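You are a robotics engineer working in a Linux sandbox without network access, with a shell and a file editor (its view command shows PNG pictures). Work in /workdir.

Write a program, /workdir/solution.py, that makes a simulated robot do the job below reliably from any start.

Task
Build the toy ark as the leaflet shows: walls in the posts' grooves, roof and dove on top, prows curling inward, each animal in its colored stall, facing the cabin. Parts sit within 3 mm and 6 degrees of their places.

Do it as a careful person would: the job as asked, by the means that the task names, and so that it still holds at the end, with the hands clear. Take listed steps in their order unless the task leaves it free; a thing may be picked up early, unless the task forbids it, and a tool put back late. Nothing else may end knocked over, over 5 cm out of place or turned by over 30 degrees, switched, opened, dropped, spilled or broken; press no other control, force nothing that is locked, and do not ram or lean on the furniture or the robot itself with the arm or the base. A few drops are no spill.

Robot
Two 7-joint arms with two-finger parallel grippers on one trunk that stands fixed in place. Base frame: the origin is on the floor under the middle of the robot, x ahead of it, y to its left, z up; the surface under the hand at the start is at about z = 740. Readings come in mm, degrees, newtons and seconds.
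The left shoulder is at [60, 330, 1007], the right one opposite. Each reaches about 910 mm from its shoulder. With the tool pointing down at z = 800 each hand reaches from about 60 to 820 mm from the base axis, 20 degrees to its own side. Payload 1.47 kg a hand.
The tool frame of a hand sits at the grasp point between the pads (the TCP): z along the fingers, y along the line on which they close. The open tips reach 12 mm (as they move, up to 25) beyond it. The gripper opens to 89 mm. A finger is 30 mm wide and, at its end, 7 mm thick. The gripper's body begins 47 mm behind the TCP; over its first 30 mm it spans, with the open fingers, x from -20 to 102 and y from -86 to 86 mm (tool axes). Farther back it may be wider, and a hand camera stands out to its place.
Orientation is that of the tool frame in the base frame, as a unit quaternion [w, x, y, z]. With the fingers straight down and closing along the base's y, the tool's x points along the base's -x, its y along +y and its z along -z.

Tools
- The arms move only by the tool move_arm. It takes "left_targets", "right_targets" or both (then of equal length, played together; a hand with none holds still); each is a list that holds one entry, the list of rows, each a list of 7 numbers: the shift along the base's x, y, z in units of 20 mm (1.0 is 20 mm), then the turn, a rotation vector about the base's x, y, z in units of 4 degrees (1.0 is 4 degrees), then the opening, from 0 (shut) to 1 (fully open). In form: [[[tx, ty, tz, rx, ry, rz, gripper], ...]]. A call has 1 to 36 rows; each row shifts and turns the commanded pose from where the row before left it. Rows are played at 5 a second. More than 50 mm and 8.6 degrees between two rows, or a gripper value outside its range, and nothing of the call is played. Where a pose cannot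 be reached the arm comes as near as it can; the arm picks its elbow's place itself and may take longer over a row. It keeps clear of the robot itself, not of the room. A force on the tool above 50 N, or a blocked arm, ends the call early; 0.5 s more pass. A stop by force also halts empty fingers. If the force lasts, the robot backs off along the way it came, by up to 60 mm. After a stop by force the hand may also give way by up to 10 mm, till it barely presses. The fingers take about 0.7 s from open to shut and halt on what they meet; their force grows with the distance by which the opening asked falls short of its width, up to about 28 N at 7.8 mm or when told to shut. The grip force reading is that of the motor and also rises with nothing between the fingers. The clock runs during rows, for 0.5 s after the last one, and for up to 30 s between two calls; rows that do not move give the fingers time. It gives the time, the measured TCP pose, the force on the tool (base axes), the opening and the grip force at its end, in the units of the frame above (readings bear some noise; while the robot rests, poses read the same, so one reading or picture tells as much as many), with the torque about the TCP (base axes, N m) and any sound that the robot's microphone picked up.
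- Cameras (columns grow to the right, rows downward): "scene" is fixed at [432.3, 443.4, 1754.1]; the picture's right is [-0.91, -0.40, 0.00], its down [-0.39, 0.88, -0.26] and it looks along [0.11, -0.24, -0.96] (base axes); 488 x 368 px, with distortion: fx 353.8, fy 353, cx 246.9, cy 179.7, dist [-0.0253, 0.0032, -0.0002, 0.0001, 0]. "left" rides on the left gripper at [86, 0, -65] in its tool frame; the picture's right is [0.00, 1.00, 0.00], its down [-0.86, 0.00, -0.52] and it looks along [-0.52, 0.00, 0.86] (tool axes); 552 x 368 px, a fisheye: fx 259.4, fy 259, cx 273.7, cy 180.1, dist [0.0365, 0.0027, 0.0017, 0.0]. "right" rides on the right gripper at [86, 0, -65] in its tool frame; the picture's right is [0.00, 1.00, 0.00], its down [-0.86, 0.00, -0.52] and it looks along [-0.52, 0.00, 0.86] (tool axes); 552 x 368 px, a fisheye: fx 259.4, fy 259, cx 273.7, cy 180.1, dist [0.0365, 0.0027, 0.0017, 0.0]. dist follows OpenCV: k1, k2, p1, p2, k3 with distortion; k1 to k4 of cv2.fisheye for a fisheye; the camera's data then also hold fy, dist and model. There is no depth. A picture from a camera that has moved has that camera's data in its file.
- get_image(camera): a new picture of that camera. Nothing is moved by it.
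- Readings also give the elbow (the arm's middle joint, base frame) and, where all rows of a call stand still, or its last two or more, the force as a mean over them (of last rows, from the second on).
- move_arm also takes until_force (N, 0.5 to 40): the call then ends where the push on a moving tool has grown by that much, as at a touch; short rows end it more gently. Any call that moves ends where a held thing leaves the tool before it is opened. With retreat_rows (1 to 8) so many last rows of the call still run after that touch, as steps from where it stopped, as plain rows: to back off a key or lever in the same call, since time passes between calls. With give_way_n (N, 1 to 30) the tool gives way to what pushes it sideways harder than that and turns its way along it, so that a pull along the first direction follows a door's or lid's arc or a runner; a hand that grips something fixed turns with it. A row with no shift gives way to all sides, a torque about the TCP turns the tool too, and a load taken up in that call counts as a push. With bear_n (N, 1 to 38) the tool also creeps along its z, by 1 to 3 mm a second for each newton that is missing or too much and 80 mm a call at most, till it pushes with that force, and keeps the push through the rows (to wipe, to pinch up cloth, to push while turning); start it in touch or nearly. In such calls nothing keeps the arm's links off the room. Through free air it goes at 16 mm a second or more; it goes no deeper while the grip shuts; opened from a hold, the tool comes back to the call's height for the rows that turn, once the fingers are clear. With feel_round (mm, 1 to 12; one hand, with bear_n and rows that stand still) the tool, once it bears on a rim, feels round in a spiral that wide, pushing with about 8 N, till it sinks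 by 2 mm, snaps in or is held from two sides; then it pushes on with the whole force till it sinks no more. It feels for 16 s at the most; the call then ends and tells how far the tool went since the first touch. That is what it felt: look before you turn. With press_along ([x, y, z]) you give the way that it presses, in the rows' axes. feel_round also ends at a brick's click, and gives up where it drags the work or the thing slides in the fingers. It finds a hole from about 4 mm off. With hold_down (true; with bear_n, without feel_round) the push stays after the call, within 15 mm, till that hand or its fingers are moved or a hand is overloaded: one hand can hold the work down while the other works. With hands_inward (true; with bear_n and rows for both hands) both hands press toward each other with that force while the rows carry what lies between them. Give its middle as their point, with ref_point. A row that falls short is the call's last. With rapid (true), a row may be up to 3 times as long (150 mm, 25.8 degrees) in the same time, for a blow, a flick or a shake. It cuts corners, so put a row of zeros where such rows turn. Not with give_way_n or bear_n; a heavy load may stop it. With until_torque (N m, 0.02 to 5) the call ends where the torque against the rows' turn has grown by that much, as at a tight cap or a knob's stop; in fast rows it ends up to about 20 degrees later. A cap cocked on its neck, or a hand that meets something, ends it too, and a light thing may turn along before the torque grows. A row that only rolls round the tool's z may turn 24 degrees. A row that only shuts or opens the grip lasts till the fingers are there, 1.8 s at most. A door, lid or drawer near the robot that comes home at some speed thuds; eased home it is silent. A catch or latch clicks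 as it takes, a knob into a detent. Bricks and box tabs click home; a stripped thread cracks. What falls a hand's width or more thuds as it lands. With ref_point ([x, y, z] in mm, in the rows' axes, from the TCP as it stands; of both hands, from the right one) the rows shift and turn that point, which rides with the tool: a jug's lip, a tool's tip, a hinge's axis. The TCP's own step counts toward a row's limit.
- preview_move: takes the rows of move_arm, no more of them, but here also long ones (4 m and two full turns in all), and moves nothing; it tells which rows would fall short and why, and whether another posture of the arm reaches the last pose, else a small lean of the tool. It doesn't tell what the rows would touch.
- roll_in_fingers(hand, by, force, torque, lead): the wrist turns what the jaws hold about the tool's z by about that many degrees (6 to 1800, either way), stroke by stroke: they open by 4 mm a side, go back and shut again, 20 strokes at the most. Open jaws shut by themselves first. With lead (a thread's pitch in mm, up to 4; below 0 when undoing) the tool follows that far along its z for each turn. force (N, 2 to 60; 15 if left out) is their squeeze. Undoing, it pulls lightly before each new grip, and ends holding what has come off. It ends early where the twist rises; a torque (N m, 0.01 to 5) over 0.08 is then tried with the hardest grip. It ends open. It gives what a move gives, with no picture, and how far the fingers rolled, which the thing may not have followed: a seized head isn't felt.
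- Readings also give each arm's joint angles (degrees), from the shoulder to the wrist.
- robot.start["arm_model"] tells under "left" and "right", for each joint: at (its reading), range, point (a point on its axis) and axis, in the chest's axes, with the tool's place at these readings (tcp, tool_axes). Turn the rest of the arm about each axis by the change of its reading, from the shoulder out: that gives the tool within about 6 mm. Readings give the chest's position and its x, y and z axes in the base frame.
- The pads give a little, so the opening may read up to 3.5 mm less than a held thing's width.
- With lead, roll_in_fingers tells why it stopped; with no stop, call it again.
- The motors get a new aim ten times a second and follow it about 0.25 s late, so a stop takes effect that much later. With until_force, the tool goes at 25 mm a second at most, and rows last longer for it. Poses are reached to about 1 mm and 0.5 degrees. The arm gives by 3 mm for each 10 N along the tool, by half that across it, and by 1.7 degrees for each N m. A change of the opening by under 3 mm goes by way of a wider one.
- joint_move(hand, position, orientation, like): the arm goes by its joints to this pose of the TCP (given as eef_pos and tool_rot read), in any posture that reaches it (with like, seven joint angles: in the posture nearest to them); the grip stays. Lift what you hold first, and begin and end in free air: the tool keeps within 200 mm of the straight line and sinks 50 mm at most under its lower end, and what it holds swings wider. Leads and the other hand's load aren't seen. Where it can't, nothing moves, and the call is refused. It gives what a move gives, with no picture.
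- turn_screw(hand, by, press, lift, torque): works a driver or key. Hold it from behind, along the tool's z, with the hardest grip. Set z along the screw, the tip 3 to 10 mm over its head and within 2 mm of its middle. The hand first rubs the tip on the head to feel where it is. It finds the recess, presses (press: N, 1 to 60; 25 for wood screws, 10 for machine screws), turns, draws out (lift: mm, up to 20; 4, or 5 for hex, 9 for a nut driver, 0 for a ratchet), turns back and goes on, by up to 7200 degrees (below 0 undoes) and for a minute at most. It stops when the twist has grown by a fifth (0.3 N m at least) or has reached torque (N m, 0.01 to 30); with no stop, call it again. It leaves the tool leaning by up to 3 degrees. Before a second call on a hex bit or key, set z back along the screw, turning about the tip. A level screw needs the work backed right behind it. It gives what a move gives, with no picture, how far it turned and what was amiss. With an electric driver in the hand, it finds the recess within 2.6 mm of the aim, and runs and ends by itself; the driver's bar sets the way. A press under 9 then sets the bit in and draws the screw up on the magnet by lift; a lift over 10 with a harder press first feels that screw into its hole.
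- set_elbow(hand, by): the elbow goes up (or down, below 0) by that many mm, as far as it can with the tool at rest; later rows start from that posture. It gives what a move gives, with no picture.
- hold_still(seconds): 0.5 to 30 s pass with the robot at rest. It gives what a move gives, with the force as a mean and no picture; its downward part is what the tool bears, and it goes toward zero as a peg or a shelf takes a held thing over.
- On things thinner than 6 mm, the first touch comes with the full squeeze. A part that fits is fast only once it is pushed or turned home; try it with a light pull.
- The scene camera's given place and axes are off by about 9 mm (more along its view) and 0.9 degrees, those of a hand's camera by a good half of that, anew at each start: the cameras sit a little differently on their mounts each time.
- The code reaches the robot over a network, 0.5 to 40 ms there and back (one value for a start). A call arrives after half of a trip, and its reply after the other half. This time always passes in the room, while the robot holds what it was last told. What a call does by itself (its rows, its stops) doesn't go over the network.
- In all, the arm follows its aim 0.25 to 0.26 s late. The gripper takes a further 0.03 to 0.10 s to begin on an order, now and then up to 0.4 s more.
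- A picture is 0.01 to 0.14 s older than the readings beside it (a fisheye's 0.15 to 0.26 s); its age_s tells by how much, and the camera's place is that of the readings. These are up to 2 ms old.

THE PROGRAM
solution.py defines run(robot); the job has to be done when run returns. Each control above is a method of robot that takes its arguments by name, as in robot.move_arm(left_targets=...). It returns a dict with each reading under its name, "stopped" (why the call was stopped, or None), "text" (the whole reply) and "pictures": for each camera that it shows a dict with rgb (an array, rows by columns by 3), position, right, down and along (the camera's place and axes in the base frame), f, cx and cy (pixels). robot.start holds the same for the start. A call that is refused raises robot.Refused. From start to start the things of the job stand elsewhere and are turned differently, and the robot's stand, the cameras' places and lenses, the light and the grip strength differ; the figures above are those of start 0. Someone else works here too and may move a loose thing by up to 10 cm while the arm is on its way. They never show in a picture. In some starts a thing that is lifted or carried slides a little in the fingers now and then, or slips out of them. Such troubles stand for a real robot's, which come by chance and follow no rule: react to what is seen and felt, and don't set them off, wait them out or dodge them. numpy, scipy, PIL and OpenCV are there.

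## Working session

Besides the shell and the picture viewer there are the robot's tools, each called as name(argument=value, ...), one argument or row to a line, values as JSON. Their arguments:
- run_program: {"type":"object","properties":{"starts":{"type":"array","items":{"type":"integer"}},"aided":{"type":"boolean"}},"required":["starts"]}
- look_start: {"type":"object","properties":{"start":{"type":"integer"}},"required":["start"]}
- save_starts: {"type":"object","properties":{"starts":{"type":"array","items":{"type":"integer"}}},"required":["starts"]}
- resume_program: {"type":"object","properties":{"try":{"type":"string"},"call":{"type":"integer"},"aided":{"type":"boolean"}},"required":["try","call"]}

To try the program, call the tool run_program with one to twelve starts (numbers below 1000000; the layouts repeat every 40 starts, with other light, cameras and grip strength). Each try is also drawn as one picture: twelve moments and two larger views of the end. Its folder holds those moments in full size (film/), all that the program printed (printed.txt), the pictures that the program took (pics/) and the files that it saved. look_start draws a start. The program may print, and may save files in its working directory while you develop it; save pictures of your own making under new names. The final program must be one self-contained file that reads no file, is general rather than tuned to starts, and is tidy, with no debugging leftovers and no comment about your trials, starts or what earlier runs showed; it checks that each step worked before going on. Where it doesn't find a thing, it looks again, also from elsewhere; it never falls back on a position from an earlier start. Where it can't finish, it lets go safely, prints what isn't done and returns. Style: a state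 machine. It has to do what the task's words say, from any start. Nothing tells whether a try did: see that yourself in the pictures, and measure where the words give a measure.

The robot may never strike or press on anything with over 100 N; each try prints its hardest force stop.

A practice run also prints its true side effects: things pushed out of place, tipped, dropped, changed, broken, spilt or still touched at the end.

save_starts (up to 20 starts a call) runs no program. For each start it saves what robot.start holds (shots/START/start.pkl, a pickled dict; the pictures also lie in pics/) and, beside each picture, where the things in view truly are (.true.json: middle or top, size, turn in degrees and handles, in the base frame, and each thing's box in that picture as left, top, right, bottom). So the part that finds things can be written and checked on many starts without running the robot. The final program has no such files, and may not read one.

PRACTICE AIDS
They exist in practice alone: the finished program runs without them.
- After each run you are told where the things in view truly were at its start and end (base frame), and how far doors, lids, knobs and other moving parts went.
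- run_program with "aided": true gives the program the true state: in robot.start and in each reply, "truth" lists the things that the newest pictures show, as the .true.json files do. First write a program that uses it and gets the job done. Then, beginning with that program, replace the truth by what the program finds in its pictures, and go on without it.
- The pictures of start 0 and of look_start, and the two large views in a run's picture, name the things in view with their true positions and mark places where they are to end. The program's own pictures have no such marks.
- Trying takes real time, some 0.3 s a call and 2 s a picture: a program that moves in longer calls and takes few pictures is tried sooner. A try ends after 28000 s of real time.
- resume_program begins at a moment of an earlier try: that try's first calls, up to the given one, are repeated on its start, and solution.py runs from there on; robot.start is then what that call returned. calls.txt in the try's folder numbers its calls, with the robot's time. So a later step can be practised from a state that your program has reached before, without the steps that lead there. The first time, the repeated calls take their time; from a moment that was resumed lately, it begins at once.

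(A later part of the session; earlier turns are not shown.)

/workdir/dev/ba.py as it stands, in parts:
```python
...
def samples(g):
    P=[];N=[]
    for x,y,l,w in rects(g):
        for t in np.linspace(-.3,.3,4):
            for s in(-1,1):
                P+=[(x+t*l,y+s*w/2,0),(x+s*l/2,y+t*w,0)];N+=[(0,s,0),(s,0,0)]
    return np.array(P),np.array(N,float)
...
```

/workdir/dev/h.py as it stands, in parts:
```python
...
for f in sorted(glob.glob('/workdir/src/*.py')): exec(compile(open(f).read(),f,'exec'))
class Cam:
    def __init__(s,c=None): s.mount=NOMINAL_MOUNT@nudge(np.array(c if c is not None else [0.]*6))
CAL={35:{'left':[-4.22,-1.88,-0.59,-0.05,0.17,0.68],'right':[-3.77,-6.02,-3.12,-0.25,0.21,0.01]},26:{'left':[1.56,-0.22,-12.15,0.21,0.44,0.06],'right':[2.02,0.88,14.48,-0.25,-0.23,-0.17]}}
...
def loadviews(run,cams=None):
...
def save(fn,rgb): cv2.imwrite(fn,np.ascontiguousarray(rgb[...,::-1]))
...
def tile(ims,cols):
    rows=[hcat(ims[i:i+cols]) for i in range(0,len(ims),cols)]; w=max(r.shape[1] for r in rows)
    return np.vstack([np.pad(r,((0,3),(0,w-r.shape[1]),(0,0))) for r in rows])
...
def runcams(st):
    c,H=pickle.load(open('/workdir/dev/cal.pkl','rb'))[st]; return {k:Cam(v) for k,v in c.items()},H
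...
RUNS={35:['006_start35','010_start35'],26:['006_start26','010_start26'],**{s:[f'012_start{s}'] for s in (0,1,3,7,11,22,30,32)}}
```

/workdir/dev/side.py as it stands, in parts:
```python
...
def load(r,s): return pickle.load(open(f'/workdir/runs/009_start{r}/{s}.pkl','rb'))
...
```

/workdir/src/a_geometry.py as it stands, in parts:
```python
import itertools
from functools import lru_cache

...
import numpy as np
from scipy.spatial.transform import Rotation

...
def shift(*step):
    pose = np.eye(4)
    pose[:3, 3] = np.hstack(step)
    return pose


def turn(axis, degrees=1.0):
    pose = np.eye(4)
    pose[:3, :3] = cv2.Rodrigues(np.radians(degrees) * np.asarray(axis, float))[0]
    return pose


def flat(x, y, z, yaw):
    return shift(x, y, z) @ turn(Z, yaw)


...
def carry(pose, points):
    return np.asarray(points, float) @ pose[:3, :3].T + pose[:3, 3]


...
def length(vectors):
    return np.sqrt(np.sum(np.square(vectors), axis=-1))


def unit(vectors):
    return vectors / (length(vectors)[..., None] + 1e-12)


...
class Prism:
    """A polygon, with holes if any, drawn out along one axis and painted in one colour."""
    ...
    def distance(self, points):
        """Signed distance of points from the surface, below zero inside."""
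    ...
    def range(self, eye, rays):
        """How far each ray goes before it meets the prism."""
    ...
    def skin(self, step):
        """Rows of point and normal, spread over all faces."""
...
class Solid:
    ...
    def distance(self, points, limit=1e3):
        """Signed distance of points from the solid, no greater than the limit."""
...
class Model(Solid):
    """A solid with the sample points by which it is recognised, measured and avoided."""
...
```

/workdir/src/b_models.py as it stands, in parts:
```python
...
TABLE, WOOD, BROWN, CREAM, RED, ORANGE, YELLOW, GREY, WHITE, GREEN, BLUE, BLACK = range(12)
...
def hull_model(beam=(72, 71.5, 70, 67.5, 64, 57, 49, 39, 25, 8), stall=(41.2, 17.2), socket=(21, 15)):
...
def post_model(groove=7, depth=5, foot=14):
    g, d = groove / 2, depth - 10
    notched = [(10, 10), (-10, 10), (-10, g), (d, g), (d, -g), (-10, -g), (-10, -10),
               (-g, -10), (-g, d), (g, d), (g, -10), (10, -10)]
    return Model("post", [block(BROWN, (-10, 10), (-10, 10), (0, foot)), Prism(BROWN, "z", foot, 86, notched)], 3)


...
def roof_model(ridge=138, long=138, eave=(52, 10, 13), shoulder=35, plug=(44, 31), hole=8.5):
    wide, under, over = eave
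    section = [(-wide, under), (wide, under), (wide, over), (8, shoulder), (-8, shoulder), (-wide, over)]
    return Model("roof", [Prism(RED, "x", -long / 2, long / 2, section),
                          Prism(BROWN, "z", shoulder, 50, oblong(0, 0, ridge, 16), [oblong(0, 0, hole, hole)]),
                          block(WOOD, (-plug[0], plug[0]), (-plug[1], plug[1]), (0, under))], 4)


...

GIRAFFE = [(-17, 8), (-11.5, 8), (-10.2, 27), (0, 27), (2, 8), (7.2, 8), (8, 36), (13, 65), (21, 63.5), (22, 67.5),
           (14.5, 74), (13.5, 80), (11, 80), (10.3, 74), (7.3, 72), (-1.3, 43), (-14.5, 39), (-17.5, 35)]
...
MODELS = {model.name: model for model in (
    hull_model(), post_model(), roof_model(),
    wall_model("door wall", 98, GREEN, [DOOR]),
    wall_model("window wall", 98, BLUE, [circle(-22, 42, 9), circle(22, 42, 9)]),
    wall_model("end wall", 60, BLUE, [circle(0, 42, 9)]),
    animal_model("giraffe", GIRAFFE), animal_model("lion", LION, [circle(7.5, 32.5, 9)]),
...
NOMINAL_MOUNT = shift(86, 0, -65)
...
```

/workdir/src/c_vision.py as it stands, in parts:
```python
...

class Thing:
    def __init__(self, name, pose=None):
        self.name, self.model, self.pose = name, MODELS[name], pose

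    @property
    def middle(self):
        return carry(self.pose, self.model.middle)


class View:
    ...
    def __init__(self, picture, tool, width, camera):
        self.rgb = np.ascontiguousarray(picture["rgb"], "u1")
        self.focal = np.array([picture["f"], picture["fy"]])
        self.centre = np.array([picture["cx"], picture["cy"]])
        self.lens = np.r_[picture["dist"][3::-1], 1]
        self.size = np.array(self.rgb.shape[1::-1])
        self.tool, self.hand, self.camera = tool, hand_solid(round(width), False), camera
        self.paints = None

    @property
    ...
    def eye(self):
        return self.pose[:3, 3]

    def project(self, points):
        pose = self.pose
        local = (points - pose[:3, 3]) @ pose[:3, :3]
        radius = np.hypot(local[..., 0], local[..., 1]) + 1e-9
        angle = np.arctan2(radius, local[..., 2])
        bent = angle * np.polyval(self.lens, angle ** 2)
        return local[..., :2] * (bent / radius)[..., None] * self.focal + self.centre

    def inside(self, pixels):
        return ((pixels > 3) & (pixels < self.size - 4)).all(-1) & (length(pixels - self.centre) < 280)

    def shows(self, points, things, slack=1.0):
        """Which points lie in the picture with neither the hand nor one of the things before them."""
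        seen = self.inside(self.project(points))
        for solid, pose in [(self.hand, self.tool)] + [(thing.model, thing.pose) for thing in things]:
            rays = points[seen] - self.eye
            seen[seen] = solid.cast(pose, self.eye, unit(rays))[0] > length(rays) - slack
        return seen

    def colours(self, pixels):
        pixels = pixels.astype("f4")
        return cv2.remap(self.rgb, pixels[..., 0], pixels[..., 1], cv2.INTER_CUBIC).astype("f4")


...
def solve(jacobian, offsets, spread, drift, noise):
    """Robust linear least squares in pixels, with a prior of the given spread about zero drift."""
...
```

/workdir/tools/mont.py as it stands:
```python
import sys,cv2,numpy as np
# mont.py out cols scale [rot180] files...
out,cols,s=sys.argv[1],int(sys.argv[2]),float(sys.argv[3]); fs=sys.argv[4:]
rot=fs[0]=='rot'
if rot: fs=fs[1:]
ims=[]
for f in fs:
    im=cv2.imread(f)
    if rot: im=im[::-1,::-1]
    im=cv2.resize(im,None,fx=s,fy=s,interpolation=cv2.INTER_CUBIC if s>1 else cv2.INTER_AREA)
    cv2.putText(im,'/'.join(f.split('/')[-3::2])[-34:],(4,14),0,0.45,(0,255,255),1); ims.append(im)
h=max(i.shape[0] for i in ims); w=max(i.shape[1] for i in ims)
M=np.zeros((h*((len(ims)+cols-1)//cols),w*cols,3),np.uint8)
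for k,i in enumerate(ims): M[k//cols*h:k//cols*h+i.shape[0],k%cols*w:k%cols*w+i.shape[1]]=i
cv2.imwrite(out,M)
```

View /workdir/view/a.png

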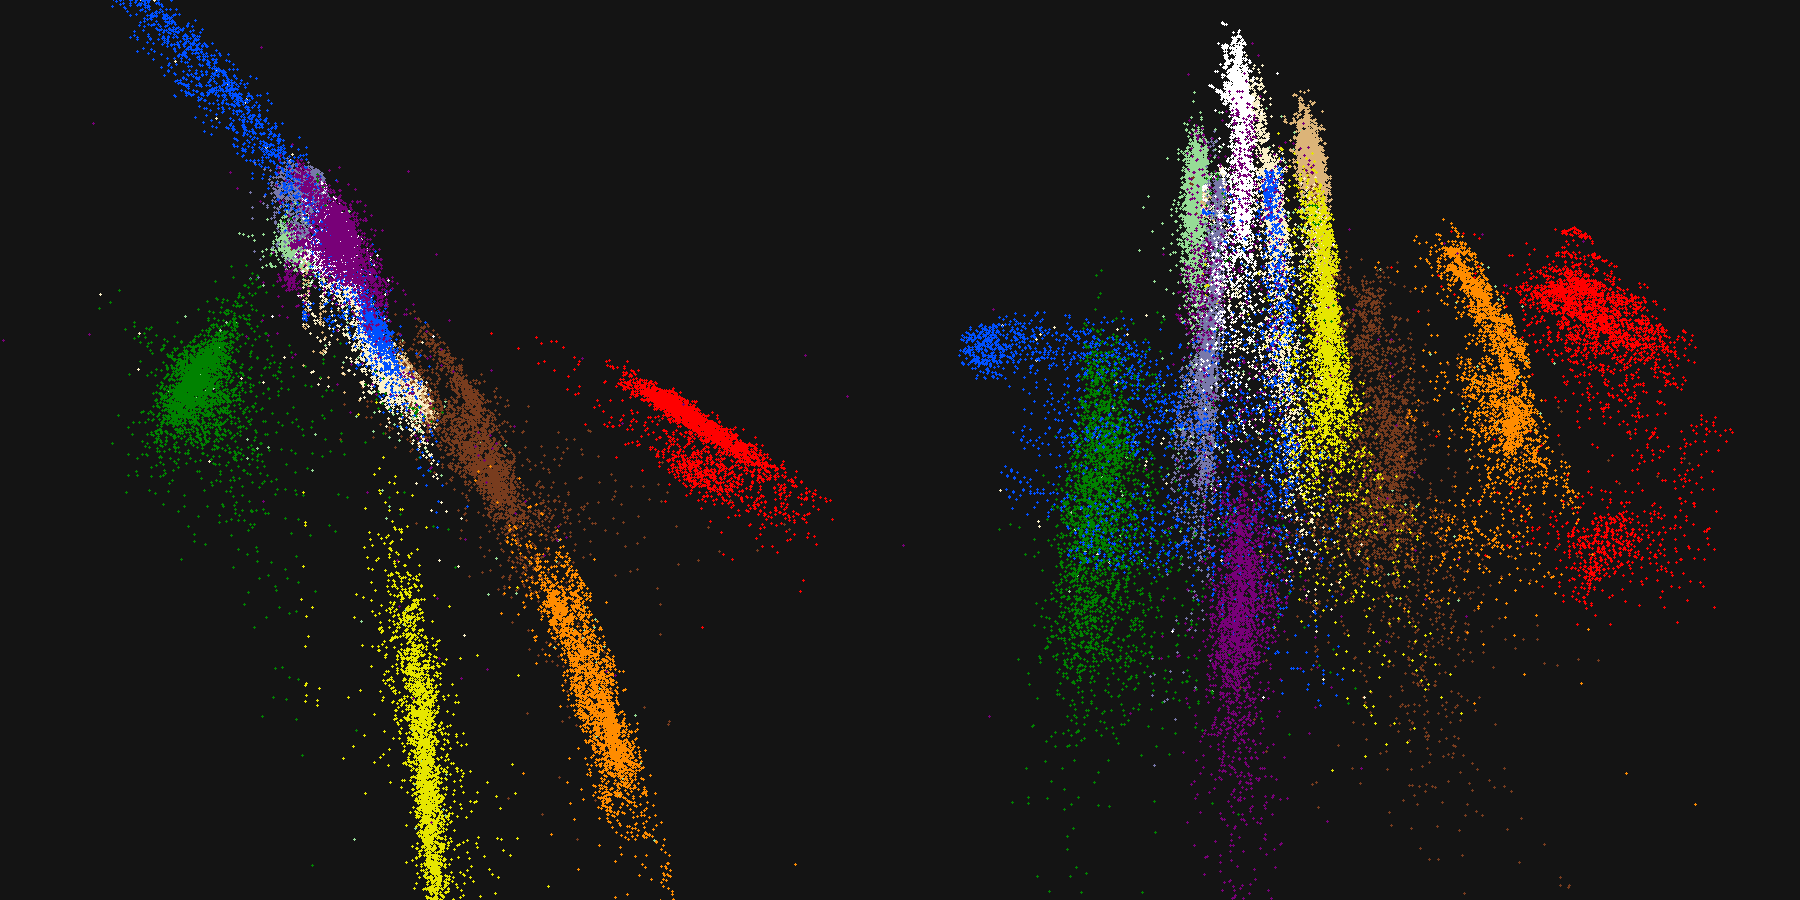

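```bash
cd /workdir; python tools/mont.py view/c.png 4 0.9 $(ls runs/012_start1/pics/*_left.png | tail -10) $(ls runs/012_start1/pics/*_right.png | sed -n '3p;7p')
```

```text
(no output)
```

View /workdir/view/c.png

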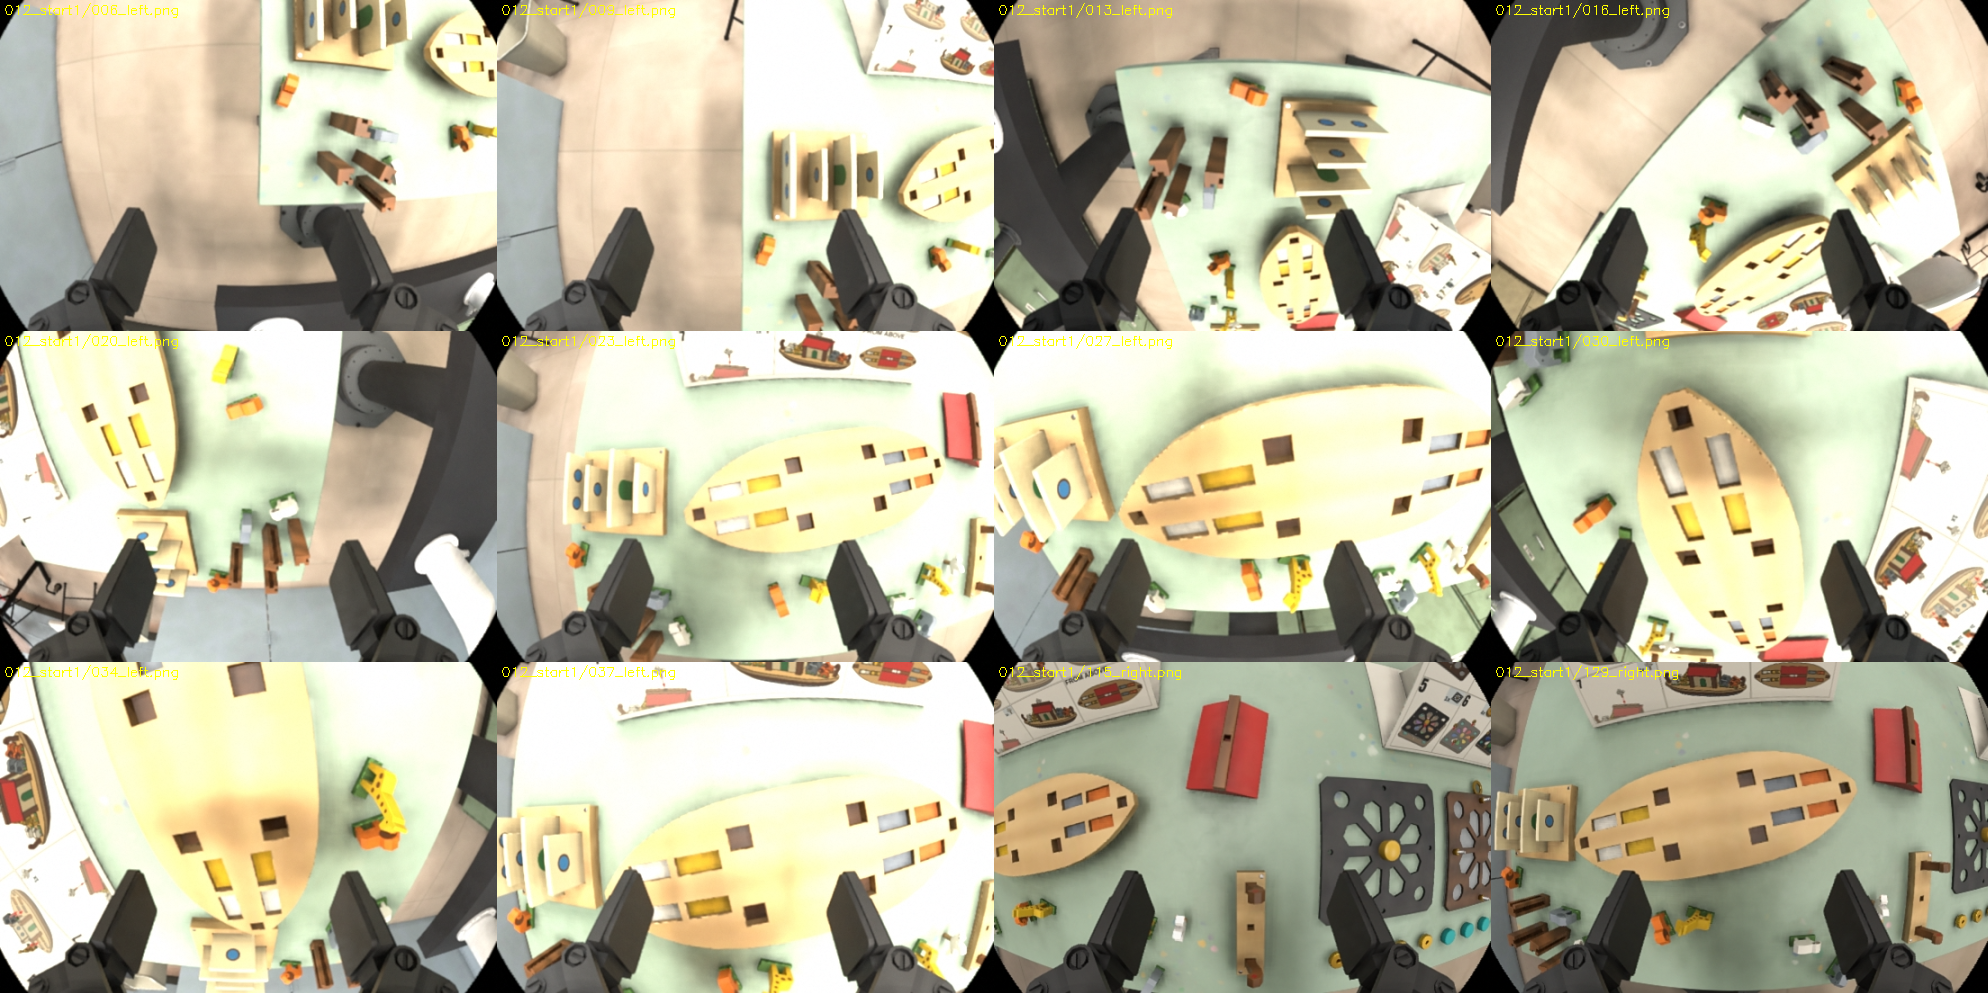

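```bash
cd /workdir; cat > /tmp/t5.py <<'E'
exec(open('/workdir/dev/h.py').read())
g=[]
for s in range(40):
    P=pickle.load(open(f'/workdir/shots/{s}/start.pkl','rb'))['pictures']
    g.append([int(np.median(P[c]['rgb'][270:310,140:165])) for c in('left','right')])
print(list(enumerate(g)))
p=pickle.load(open(f'/workdir/shots/0/start.pkl','rb'))['pictures']['scene']
save('/workdir/view/a.png',cv2.resize(p['rgb'][20:240,0:200],None,fx=4,fy=4,interpolation=cv2.INTER_CUBIC))
def ray(u,v):
    m=np.array([(u-p['cx'])/p['f'],(v-p['cy'])/p['fy']]); m=m/(1+p['dist'][0]*(m@m)); return np.array(p['right'])*m[0]+np.array(p['down'])*m[1]+np.array(p['along'])
def at(u,v,z): r=ray(u,v); return p['position']+r*(z-p['position'][2])/r[2]
print(at(178,110,742),at(118,218,742))
for z in (900,950,1000,1050): a,b=at(118,36,z),at(-2,162,z); print(z,a,b,length(a-b))
E
python /tmp/t5.py
```

```text
[(0, [34, 31]), (1, [59, 34]), (2, [38, 34]), (3, [34, 41]), (4, [26, 19]), (5, [38, 32]), (6, [30, 35]), (7, [40, 37]), (8, [34, 24]), (9, [40, 37]), (10, [33, 34]), (11, [34, 23]), (12, [34, 40]), (13, [29, 28]), (14, [29, 34]), (15, [33, 29]), (16, [38, 25]), (17, [31, 30]), (18, [37, 41]), (19, [39, 42]), (20, [25, 24]), (21, [20, 32]), (22, [34, 35]), (23, [41, 34]), (24, [37, 32]), (25, [29, 31]), (26, [33, 37]), (27, [36, 35]), (28, [42, 37]), (29, [21, 31]), (30, [21, 35]), (31, [39, 35]), (32, [42, 37]), (33, [40, 30]), (34, [24, 43]), (35, [25, 24]), (36, [40, 35]), (37, [33, 36]), (38, [30, 40]), (39, [32, 30])]
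[833.96  69.84 742.  ] [838.36 446.23 742.  ]
900 [1032.85   -9.96  900.  ] [1130.87  445.27  900.  ] 465.6557449667557
950 [997.69  16.58 950.  ] [1089.97  445.16  950.  ] 438.39572008871113
1000 [ 962.53   43.12 1000.  ] [1049.08  445.05 1000.  ] 411.13569521066677
1050 [ 927.38   69.66 1050.  ] [1008.18  444.94 1050.  ] 383.8756703326223
```

View /workdir/view/a.png

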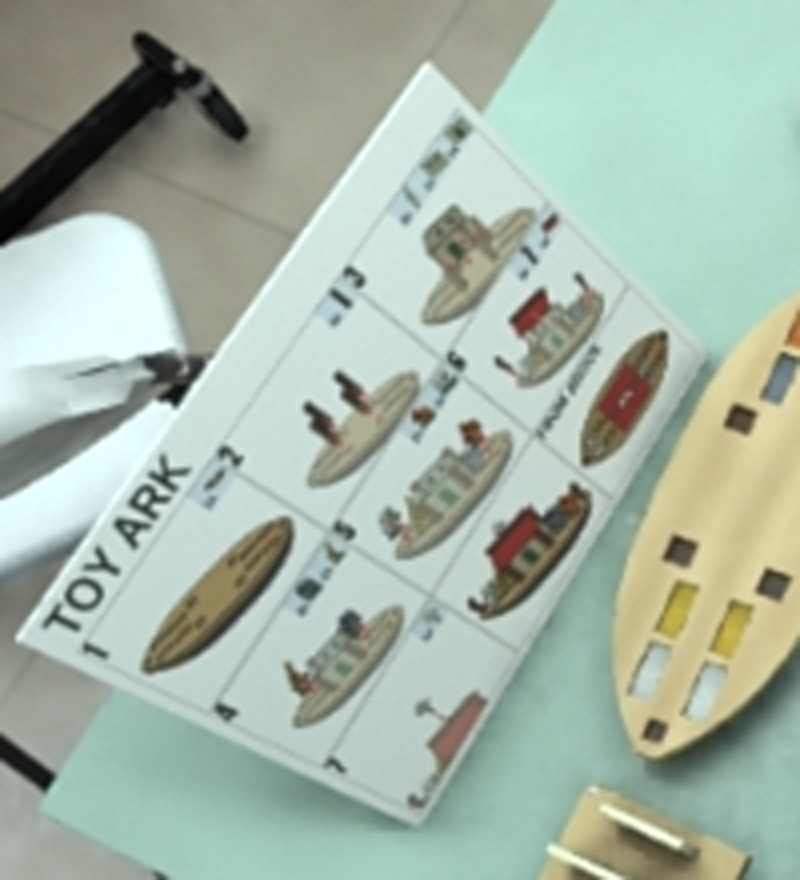

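```bash
cd /workdir; cat >> /tmp/t5.py <<'E'
print(at(176.5,108.2,742),at(104.5,226,742),length(at(176.5,108.2,742)-at(104.5,226,742)))
for z in (980,1000,1020): a,b=at(106.8,35.2,z),at(3.5,179.3,z); print(z,a,b,length(a-b))
E
python /tmp/t5.py | tail -4; cat > /tmp/t6.py <<'E'
import pickle,numpy as np
np.set_printoptions(precision=3, suppress=True, linewidth=170)
D=[d for d in pickle.load(open('/workdir/dev/colours.pkl','rb')) if not(d[0]==1 and d[1]=='left')]
names='TABLE WOOD BROWN CREAM RED ORANGE YELLOW GREY WHITE GREEN BLUE BLACK'.split()
tab={}
for d in D:
    if d[2]==0: tab.setdefault(d[:2],[]).append(d[3])
tab={k:np.median(v,0) for k,v in tab.items()}
for c in range(12):
    P=np.vstack([np.log((d[4]+8.)/(tab[d[:2]]+8.)) for d in D if d[2]==c]); F=np.c_[P[:,0]-P[:,1],P[:,2]-(P[:,0]+P[:,1])/2,P.mean(1)]
    if c==10: F=F[F[:,1]>.3]
    k=np.ones(len(F),bool)
    for _ in range(6):
        m=F[k,:2].mean(0); C=np.cov(F[k,:2].T); d=np.einsum('ij,jk,ik->i',F[:,:2]-m,np.linalg.inv(C),F[:,:2]-m); k=d<9
    A=np.linalg.lstsq(np.c_[np.ones(k.sum()),F[k,2]-F[k,2].mean()],F[k,:2],rcond=None)[0]
    print(names[c],'mean',m,'sd',np.sqrt(np.diag(C)),'corr %.2f'%(C[0,1]/np.sqrt(C[0,0]*C[1,1])),'kept %.2f'%k.mean(),'bright',np.percentile(F[k,2],[1,5,50,95,99]),'slope',A[1])
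E
python /tmp/t6.py
```

```text
[841.11  66.17 742.  ] [862.69 482.47 742.  ] 416.8551693232791
980 [1004.53   41.9   980.  ] [1029.43  474.97  980.  ] 433.7869070468941
1000 [ 989.75   52.28 1000.  ] [1014.01  474.16 1000.  ] 422.5793910399985
1020 [ 974.97   62.65 1020.  ] [ 998.58  473.34 1020.  ] 411.37187503310287
TABLE mean [-0.008  0.008] sd [0.011 0.016] corr -0.12 kept 0.86 bright [-0.495 -0.319  0.016  0.173  0.235] slope [0.01  0.054]
WOOD mean [ 0.251 -0.312] sd [0.015 0.027] corr -0.77 kept 0.98 bright [-0.311 -0.188  0.093  0.24   0.292] slope [-0.067  0.142]
BROWN mean [ 0.394 -0.441] sd [0.078 0.124] corr -0.82 kept 0.92 bright [-1.798 -1.449 -0.892 -0.28  -0.025] slope [-0.082  0.215]
CREAM mean [ 0.168 -0.213] sd [0.034 0.067] corr -0.91 kept 0.92 bright [-1.036 -0.743 -0.104  0.351  0.432] slope [-0.065  0.143]
RED mean [ 0.889 -0.408] sd [0.082 0.07 ] corr -0.77 kept 0.96 bright [-1.279 -1.2   -0.413 -0.228 -0.172] slope [-0.084  0.167]
ORANGE mean [ 0.664 -0.978] sd [0.054 0.153] corr -0.91 kept 0.96 bright [-1.195 -1.032 -0.57  -0.173 -0.139] slope [-0.105  0.301]
YELLOW mean [ 0.279 -1.141] sd [0.023 0.191] corr -0.70 kept 0.89 bright [-1.161 -0.908 -0.463 -0.04   0.049] slope [-0.024  0.255]
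GREY mean [0.026 0.129] sd [0.017 0.02 ] corr 0.03 kept 0.85 bright [-0.975 -0.811 -0.415  0.06   0.146] slope [0.037 0.019]
WHITE mean [0.091 0.02 ] sd [0.015 0.033] corr -0.17 kept 0.90 bright [-0.494 -0.268  0.192  0.439  0.523] slope [-0.005  0.097]
GREEN mean [-0.226 -0.305] sd [0.043 0.064] corr 0.52 kept 0.84 bright [-1.816 -1.561 -1.029 -0.595 -0.477] slope [0.041 0.052]
BLUE mean [-0.334  0.516] sd [0.128 0.117] corr -0.98 kept 0.94 bright [-1.191 -1.104 -0.568 -0.45  -0.282] slope [-0.266  0.287]
BLACK mean [0.088 0.021] sd [0.041 0.065] corr -0.66 kept 0.90 bright [-2.522 -1.98  -1.314  0.086  0.287] slope [-0.006  0.012]
```

```bash
cd /workdir; python - <<'E'
import re
s=open('src/a_geometry.py').read()
s=s.replace("from scipy.spatial.transform import Rotation","from scipy.spatial import ConvexHull, cKDTree\nfrom scipy.spatial.transform import Rotation")
s=s.replace("from functools import lru_cache","from functools import cached_property, lru_cache")
s=s.rstrip()+'''

    @cached_property
    def probes(self):
        """A few skin samples with their paints, and weights by which small patches of paint count too."""
        chosen, weights = [], []
        for paint in np.unique(self.skin_paints):
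            index = np.flatnonzero(self.skin_paints == paint)
            share = np.sqrt(len(index) / len(self.skin))
            index = np.random.default_rng(0).permutation(index)[:int(8 + 110 * share ** 2)]
            chosen += list(index)
            weights += [share / len(index)] * len(index)
        return self.skin[chosen], self.skin_paints[chosen], np.array(weights)

    @cached_property
    def mass_centre(self):
        grid = np.stack(np.meshgrid(*(np.linspace(*ends, 21)[1::2] for ends in self.bounds.T)), -1).reshape(-1, 3)
        return grid[self.distance(grid, 1) < 0].mean(0)

    @cached_property
    def rests(self):
        """The poses in which it can stay on a level surface, its middle above the origin; upright first."""
        points = np.vstack([np.c_[prism.corners, np.full(len(prism.corners), level)] @ prism.axes
                            for prism in self.prisms for level in (prism.low, prism.high)])
        planes, downs = ConvexHull(points).equations, [-Z]
        for plane in planes[np.argsort(-planes @ [*self.mass_centre, 1])]:
            foot = self.mass_centre - plane[:3] * (plane @ [*self.mass_centre, 1])
            if (planes @ [*foot, 1]).max() < 0.01 and max(plane[:3] @ down for down in downs) < 0.98:
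                downs.append(plane[:3])
        rests = []
        for down in downs:
            axis = np.cross(down, -Z) if abs(down[2]) < 0.9999 else Y
            rest = turn(unit(axis), np.degrees(np.arccos(-down[2])))
            rests.append(shift(-carry(rest, self.middle)[:2], -carry(rest, points)[:, 2].min()) @ rest)
        return rests

'''
open('src/a_geometry.py','w').write(s)

s=open('src/b_models.py').read()
s=s.replace('''GIRAFFE = [''','''def leaflet_model():
    """The leaning sheet; the bare table before it is part of what it is known by."""
    model = Model("leaflet", [Prism(WHITE, "y", -208, 208, [(0, 0), (4, 0), (142, 268), (138, 268)])], 8)
    sheet = model.skin[(model.skin[:, 1, 0] < 0) & (model.skin[:, 0, 2] < 70)]
    apron = np.array([[(x, y, 0), Z] for x in (-8, -20) for y in range(-200, 201, 20)] +
                     [[(x, y, 0), Z] for x in (2, 10, 18) for y in (-235, -220, 220, 235)])
    model.skin, model.skin_paints = np.vstack([sheet, apron]), np.repeat([WHITE, TABLE], [len(sheet), len(apron)])
    return model


GIRAFFE = [''')
s=s.replace("hull_model(), post_model(), roof_model(),","hull_model(), leaflet_model(), post_model(), roof_model(),")
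open('src/b_models.py','w').write(s)

s=open('src/c_vision.py').read()
s=s.replace('''class Thing:''','''# Each paint beside the table's, in log colour: red against green, blue against both, the slant and the two
# spreads of its cloud, and its darkest and brightest shade.
PAINTS = np.array([
    (-0.005, 0.005, 0.0, 0.018, 0.028, -0.8, 0.3),
    (0.255, -0.32, -0.43, 0.02, 0.055, -0.9, 0.35),
    (0.40, -0.45, -0.5, 0.06, 0.14, -2.0, -0.2),
    (0.168, -0.213, -0.46, 0.02, 0.07, -1.0, 0.45),
    (0.89, -0.41, -0.9, 0.08, 0.09, -1.3, -0.1),
    (0.66, -0.98, -0.32, 0.05, 0.18, -1.2, -0.05),
    (0.28, -1.14, -0.08, 0.04, 0.22, -1.2, 0.1),
    (0.026, 0.125, 0.0, 0.024, 0.035, -1.05, 0.15),
    (0.09, 0.015, 0.0, 0.022, 0.045, -0.6, 0.55),
    (-0.22, -0.305, 0.35, 0.06, 0.09, -1.9, -0.45),
    (-0.33, 0.5, -1.07, 0.05, 0.16, -1.2, -0.3)])
TINTS = np.array([(1, -1, 0), (-0.5, -0.5, 1), (1 / 3, 1 / 3, 1 / 3)], "f4")


class Camera:
    """A hand camera's mount, and how it renders the toy's paints."""

    def __init__(self):
        self.mount = NOMINAL_MOUNT
        self.evidence = None

    def learn_colours(self, samples):
        """From pixels that are mostly table, rate every colour for each paint: 1 is it, -1 is the table."""
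        logs = np.log(samples + 8.0)
        tints = logs @ TINTS.T
        unclipped = tints[samples.max(1) <= max(248, np.percentile(samples.max(1), 5)), :2]
        tint = np.percentile(unclipped, [25, 60], axis=0).diagonal()
        for radius in (0.1, 0.05, 0.03):
            near = length(unclipped - tint) < radius
            tint = np.median(unclipped[near], 0) if near.any() else tint
        table = np.linalg.solve(TINTS, [*tint, 0])
        table += np.median(logs[(length(tints[:, :2] - tint) < 0.06) | (samples.min(1) > 215), 2]) - table[2]
        colours = np.indices((64, 64, 64), "f4").reshape(3, -1).T * 4 + 1.5
        logs, clipped = (np.log(colours + 8) - table).astype("f4"), colours > 248
        grain = 1.6 / (colours.mean(1) + 8)
        likeness = []
        for red, blue, slant, narrow, wide, darkest, brightest in PAINTS.astype("f4"):
            paint = np.linalg.solve(TINTS, [red, blue, 0]).astype("f4")
            shade = (((logs - paint) * ~clipped).sum(1) + 0.01 * brightest) / ((~clipped).sum(1) + 0.01)
            a, b, shade = TINTS @ np.where(clipped, np.maximum(logs, paint + shade[:, None]), logs).T
            far = (a - red - slant * (b - blue)) ** 2 / (narrow ** 2 + grain ** 2)
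            far += (b - blue) ** 2 / (wide ** 2 + grain ** 2) + ((shade - shade.clip(darkest, brightest)) / 0.12) ** 2
            likeness.append(1 / (1 + (far / 6) ** 2))
        self.evidence = np.array([like - likeness[TABLE] for like in likeness], "f2")
        self.evidence[TABLE] = likeness[TABLE] - np.max(likeness[1:], 0)


class Thing:''')
s=s.replace("        self.paints = None\n","")
s=s.replace('''    def colours(self, pixels):''','''    @cached_property
    def codes(self):
        return (cv2.GaussianBlur(self.rgb, (3, 3), 0.5) // 4).astype("i4") @ np.array([4096, 64, 1], "i4")

    def evidence(self, pixels, paints):
        column, row = np.moveaxis(np.clip(pixels + 0.5, 0, self.size - 1).astype(int), -1, 0)
        return self.camera.evidence[paints, self.codes[row, column]].astype("f4")

    def colours(self, pixels):''')
s+='''
def support(model, poses, views):
    """For each pose, how far the pictures show the model's paints where it puts them (1) or bare table (-1)."""
    probes, paints, weights = model.probes
    points = probes[:, 0] @ poses[:, :3, :3].transpose(0, 2, 1) + poses[:, None, :3, 3]
    normals = probes[:, 1] @ poses[:, :3, :3].transpose(0, 2, 1)
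    total, mass = np.zeros(len(poses)), np.full(len(poses), 1e-6)
    for view in views:
        pixels = view.project(points)
        weight = np.maximum((normals * unit(view.eye - points)).sum(2), 0) * weights * view.inside(pixels)
        total += (weight * view.evidence(pixels, paints)).sum(1)
        mass += weight.sum(1)
    return total / mass


def moved(pose, pivot, steps):
    """The pose after each step of x, y and yaw about an upright through the pivot."""
    steps = np.array(steps, float)
    moves = np.tile(np.eye(4), (len(steps), 1, 1))
    moves[:, :3, :3] = Rotation.from_euler("z", steps[:, 2:], degrees=True).as_matrix()
    moves[:, :3, 3] = pivot - moves[:, :3, :3] @ pivot + steps * [1, 1, 0]
    return moves @ pose


def climb(model, pose, views, stride, swing, rounds=5):
    """Slide and turn a pose on its level towards the best support."""
    pattern = np.array(list(itertools.product((0, -1, 1), repeat=3))) * [stride, stride, swing]
    for _ in range(rounds):
        poses = moved(pose, carry(pose, model.middle), pattern)
        scores = support(model, poses, views)
        pose, pattern = poses[scores.argmax()], pattern * 0.65
    return scores.max(), pose


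def guesses(model, rests, seed, views):
    """Likely poses of the model resting about the seed, as pairs of support and pose, the best first."""
    stride, found = model.radius / 7, []
    for rest in rests:
        for quarter in range(0, 360, 90):
            steps = itertools.product((-stride, 0, stride), (-stride, 0, stride), range(quarter, quarter + 90, 15))
            poses = moved(shift(seed) @ rest, seed, list(steps))
            scores = support(model, poses, views)
            found.append((scores.max(), poses[scores.argmax()]))
    found.sort(key=lambda guess: -guess[0])
    found = [climb(model, pose, views, 0.6 * stride, 7) for score, pose in found[:10] if score > found[0][0] - 0.25]
    return sorted(found, key=lambda guess: -guess[0])


def best_views(views, middle, radius, others, count):
    """The nearest views that show most of a ball about the middle."""
    points = middle + np.array([(0, 0, 0), (1, 0, 0), (-1, 0, 0), (0, 1, 0), (0, -1, 0), (0, 0, 0.5)]) * radius / 2
    rated = [(view.shows(points, others, radius / 2).mean(), view) for view in views]
    rated = [(length(view.eye - middle) / seen ** 2, view) for seen, view in rated if seen > 0.45]
    return [view for _, view in sorted(rated, key=lambda pair: pair[0])[:count]]


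class Layer:
    """A level grid over the work area, and where each picture shows its cells."""

    STEP, CORNER, SHAPE = 5.0, np.array([380.0, -560.0]), (128, 240)

    def __init__(self, views, height, hiding):
        cells = np.indices(self.SHAPE).reshape(2, -1).T * self.STEP + self.CORNER
        self.points, self.seen = np.c_[cells, np.full(len(cells), height)], []
        for view in views:
            index = np.flatnonzero(length(self.points - view.eye) < 560)
            index = index[view.shows(self.points[index], hiding)]
            weights = (250 / length(self.points[index] - view.eye)) ** 2
            self.seen.append((view, index, view.project(self.points[index]), weights))

    def evidence(self, paint):
        total, mass = np.zeros(len(self.points)), np.full(len(self.points), 0.15)
        for view, index, pixels, weights in self.seen:
            total[index] += weights * view.evidence(pixels, paint)
            mass[index] += weights
        return (total / mass).reshape(self.SHAPE)

    def peaks(self, paint, blur):
        """The cells where the paint is densest, the best first."""
        score = cv2.GaussianBlur(self.evidence(paint).clip(-0.3), (0, 0), blur / self.STEP)
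        index = np.flatnonzero((score >= cv2.dilate(score, np.ones((5, 5)))) & (score > 0.03))
        return self.points[index[np.argsort(-score.flat[index])]]

'''
open('src/c_vision.py','w').write(s)
s=open('dev/h.py').read()
s=s.replace("""class Cam:
    def __init__(s,c=None): s.mount""","""class Cam(Camera):
    def __init__(s,c=None): s.mount""")
s+='''
def learn(V):
    P=np.array([(x,y,740.) for x in range(470,800,6) for y in range(-330,330,6)])
    for c in {id(v.camera):v.camera for v in V}.values():
        c.learn_colours(np.vstack([v.colours(v.project(P[v.shows(P,[])&(length(P-v.eye)<450)])[None])[0] for v in V if v.camera is c and v.tag in('survey','hull')]))
COLS=np.array([(150,220,150),(220,180,120),(120,60,30),(250,240,200),(255,0,0),(255,140,0),(230,230,0),(120,120,170),(255,255,255),(0,130,0),(0,80,255)])
def labels(v):
    E=v.camera.evidence[:,v.codes].astype('f4'); return (COLS[E.argmax(0)]*E.max(0).clip(0,1)[...,None]).astype('u1')
'''
open('dev/h.py','w').write(s)
E
cat > /tmp/t7.py <<'E'
t=__import__('time').time()
exec(open('/workdir/dev/h.py').read()); print('load',time.time()-t)
print({n:len(m.rests) for n,m in MODELS.items() if n!='leaflet'})
ims=[]
for st,idx in ((1,(0,4,5,15)),(7,(3,5,13,15)),(22,(0,3,10,13))):
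    cams,H=runcams(st); V=loadviews(RUNS[st][0],cams); t=time.time(); learn(V); print(time.time()-t)
    ims+=[labels(V[i]) for i in idx]
save('/workdir/view/a.png',cv2.resize(tile(ims,4),None,fx=.9,fy=.9))
E
python /tmp/t7.py
```

```text
load 1.7190802097320557
{'hull': 6, 'post': 6, 'roof': 6, 'door wall': 6, 'window wall': 6, 'end wall': 6, 'giraffe': 6, 'lion': 7, 'elephant': 8, 'sheep': 8, 'dove': 7, 'prow': 5, 'rack': 6, 'holder': 6}
1.6641547679901123
1.2023444175720215
1.3305943012237549
```

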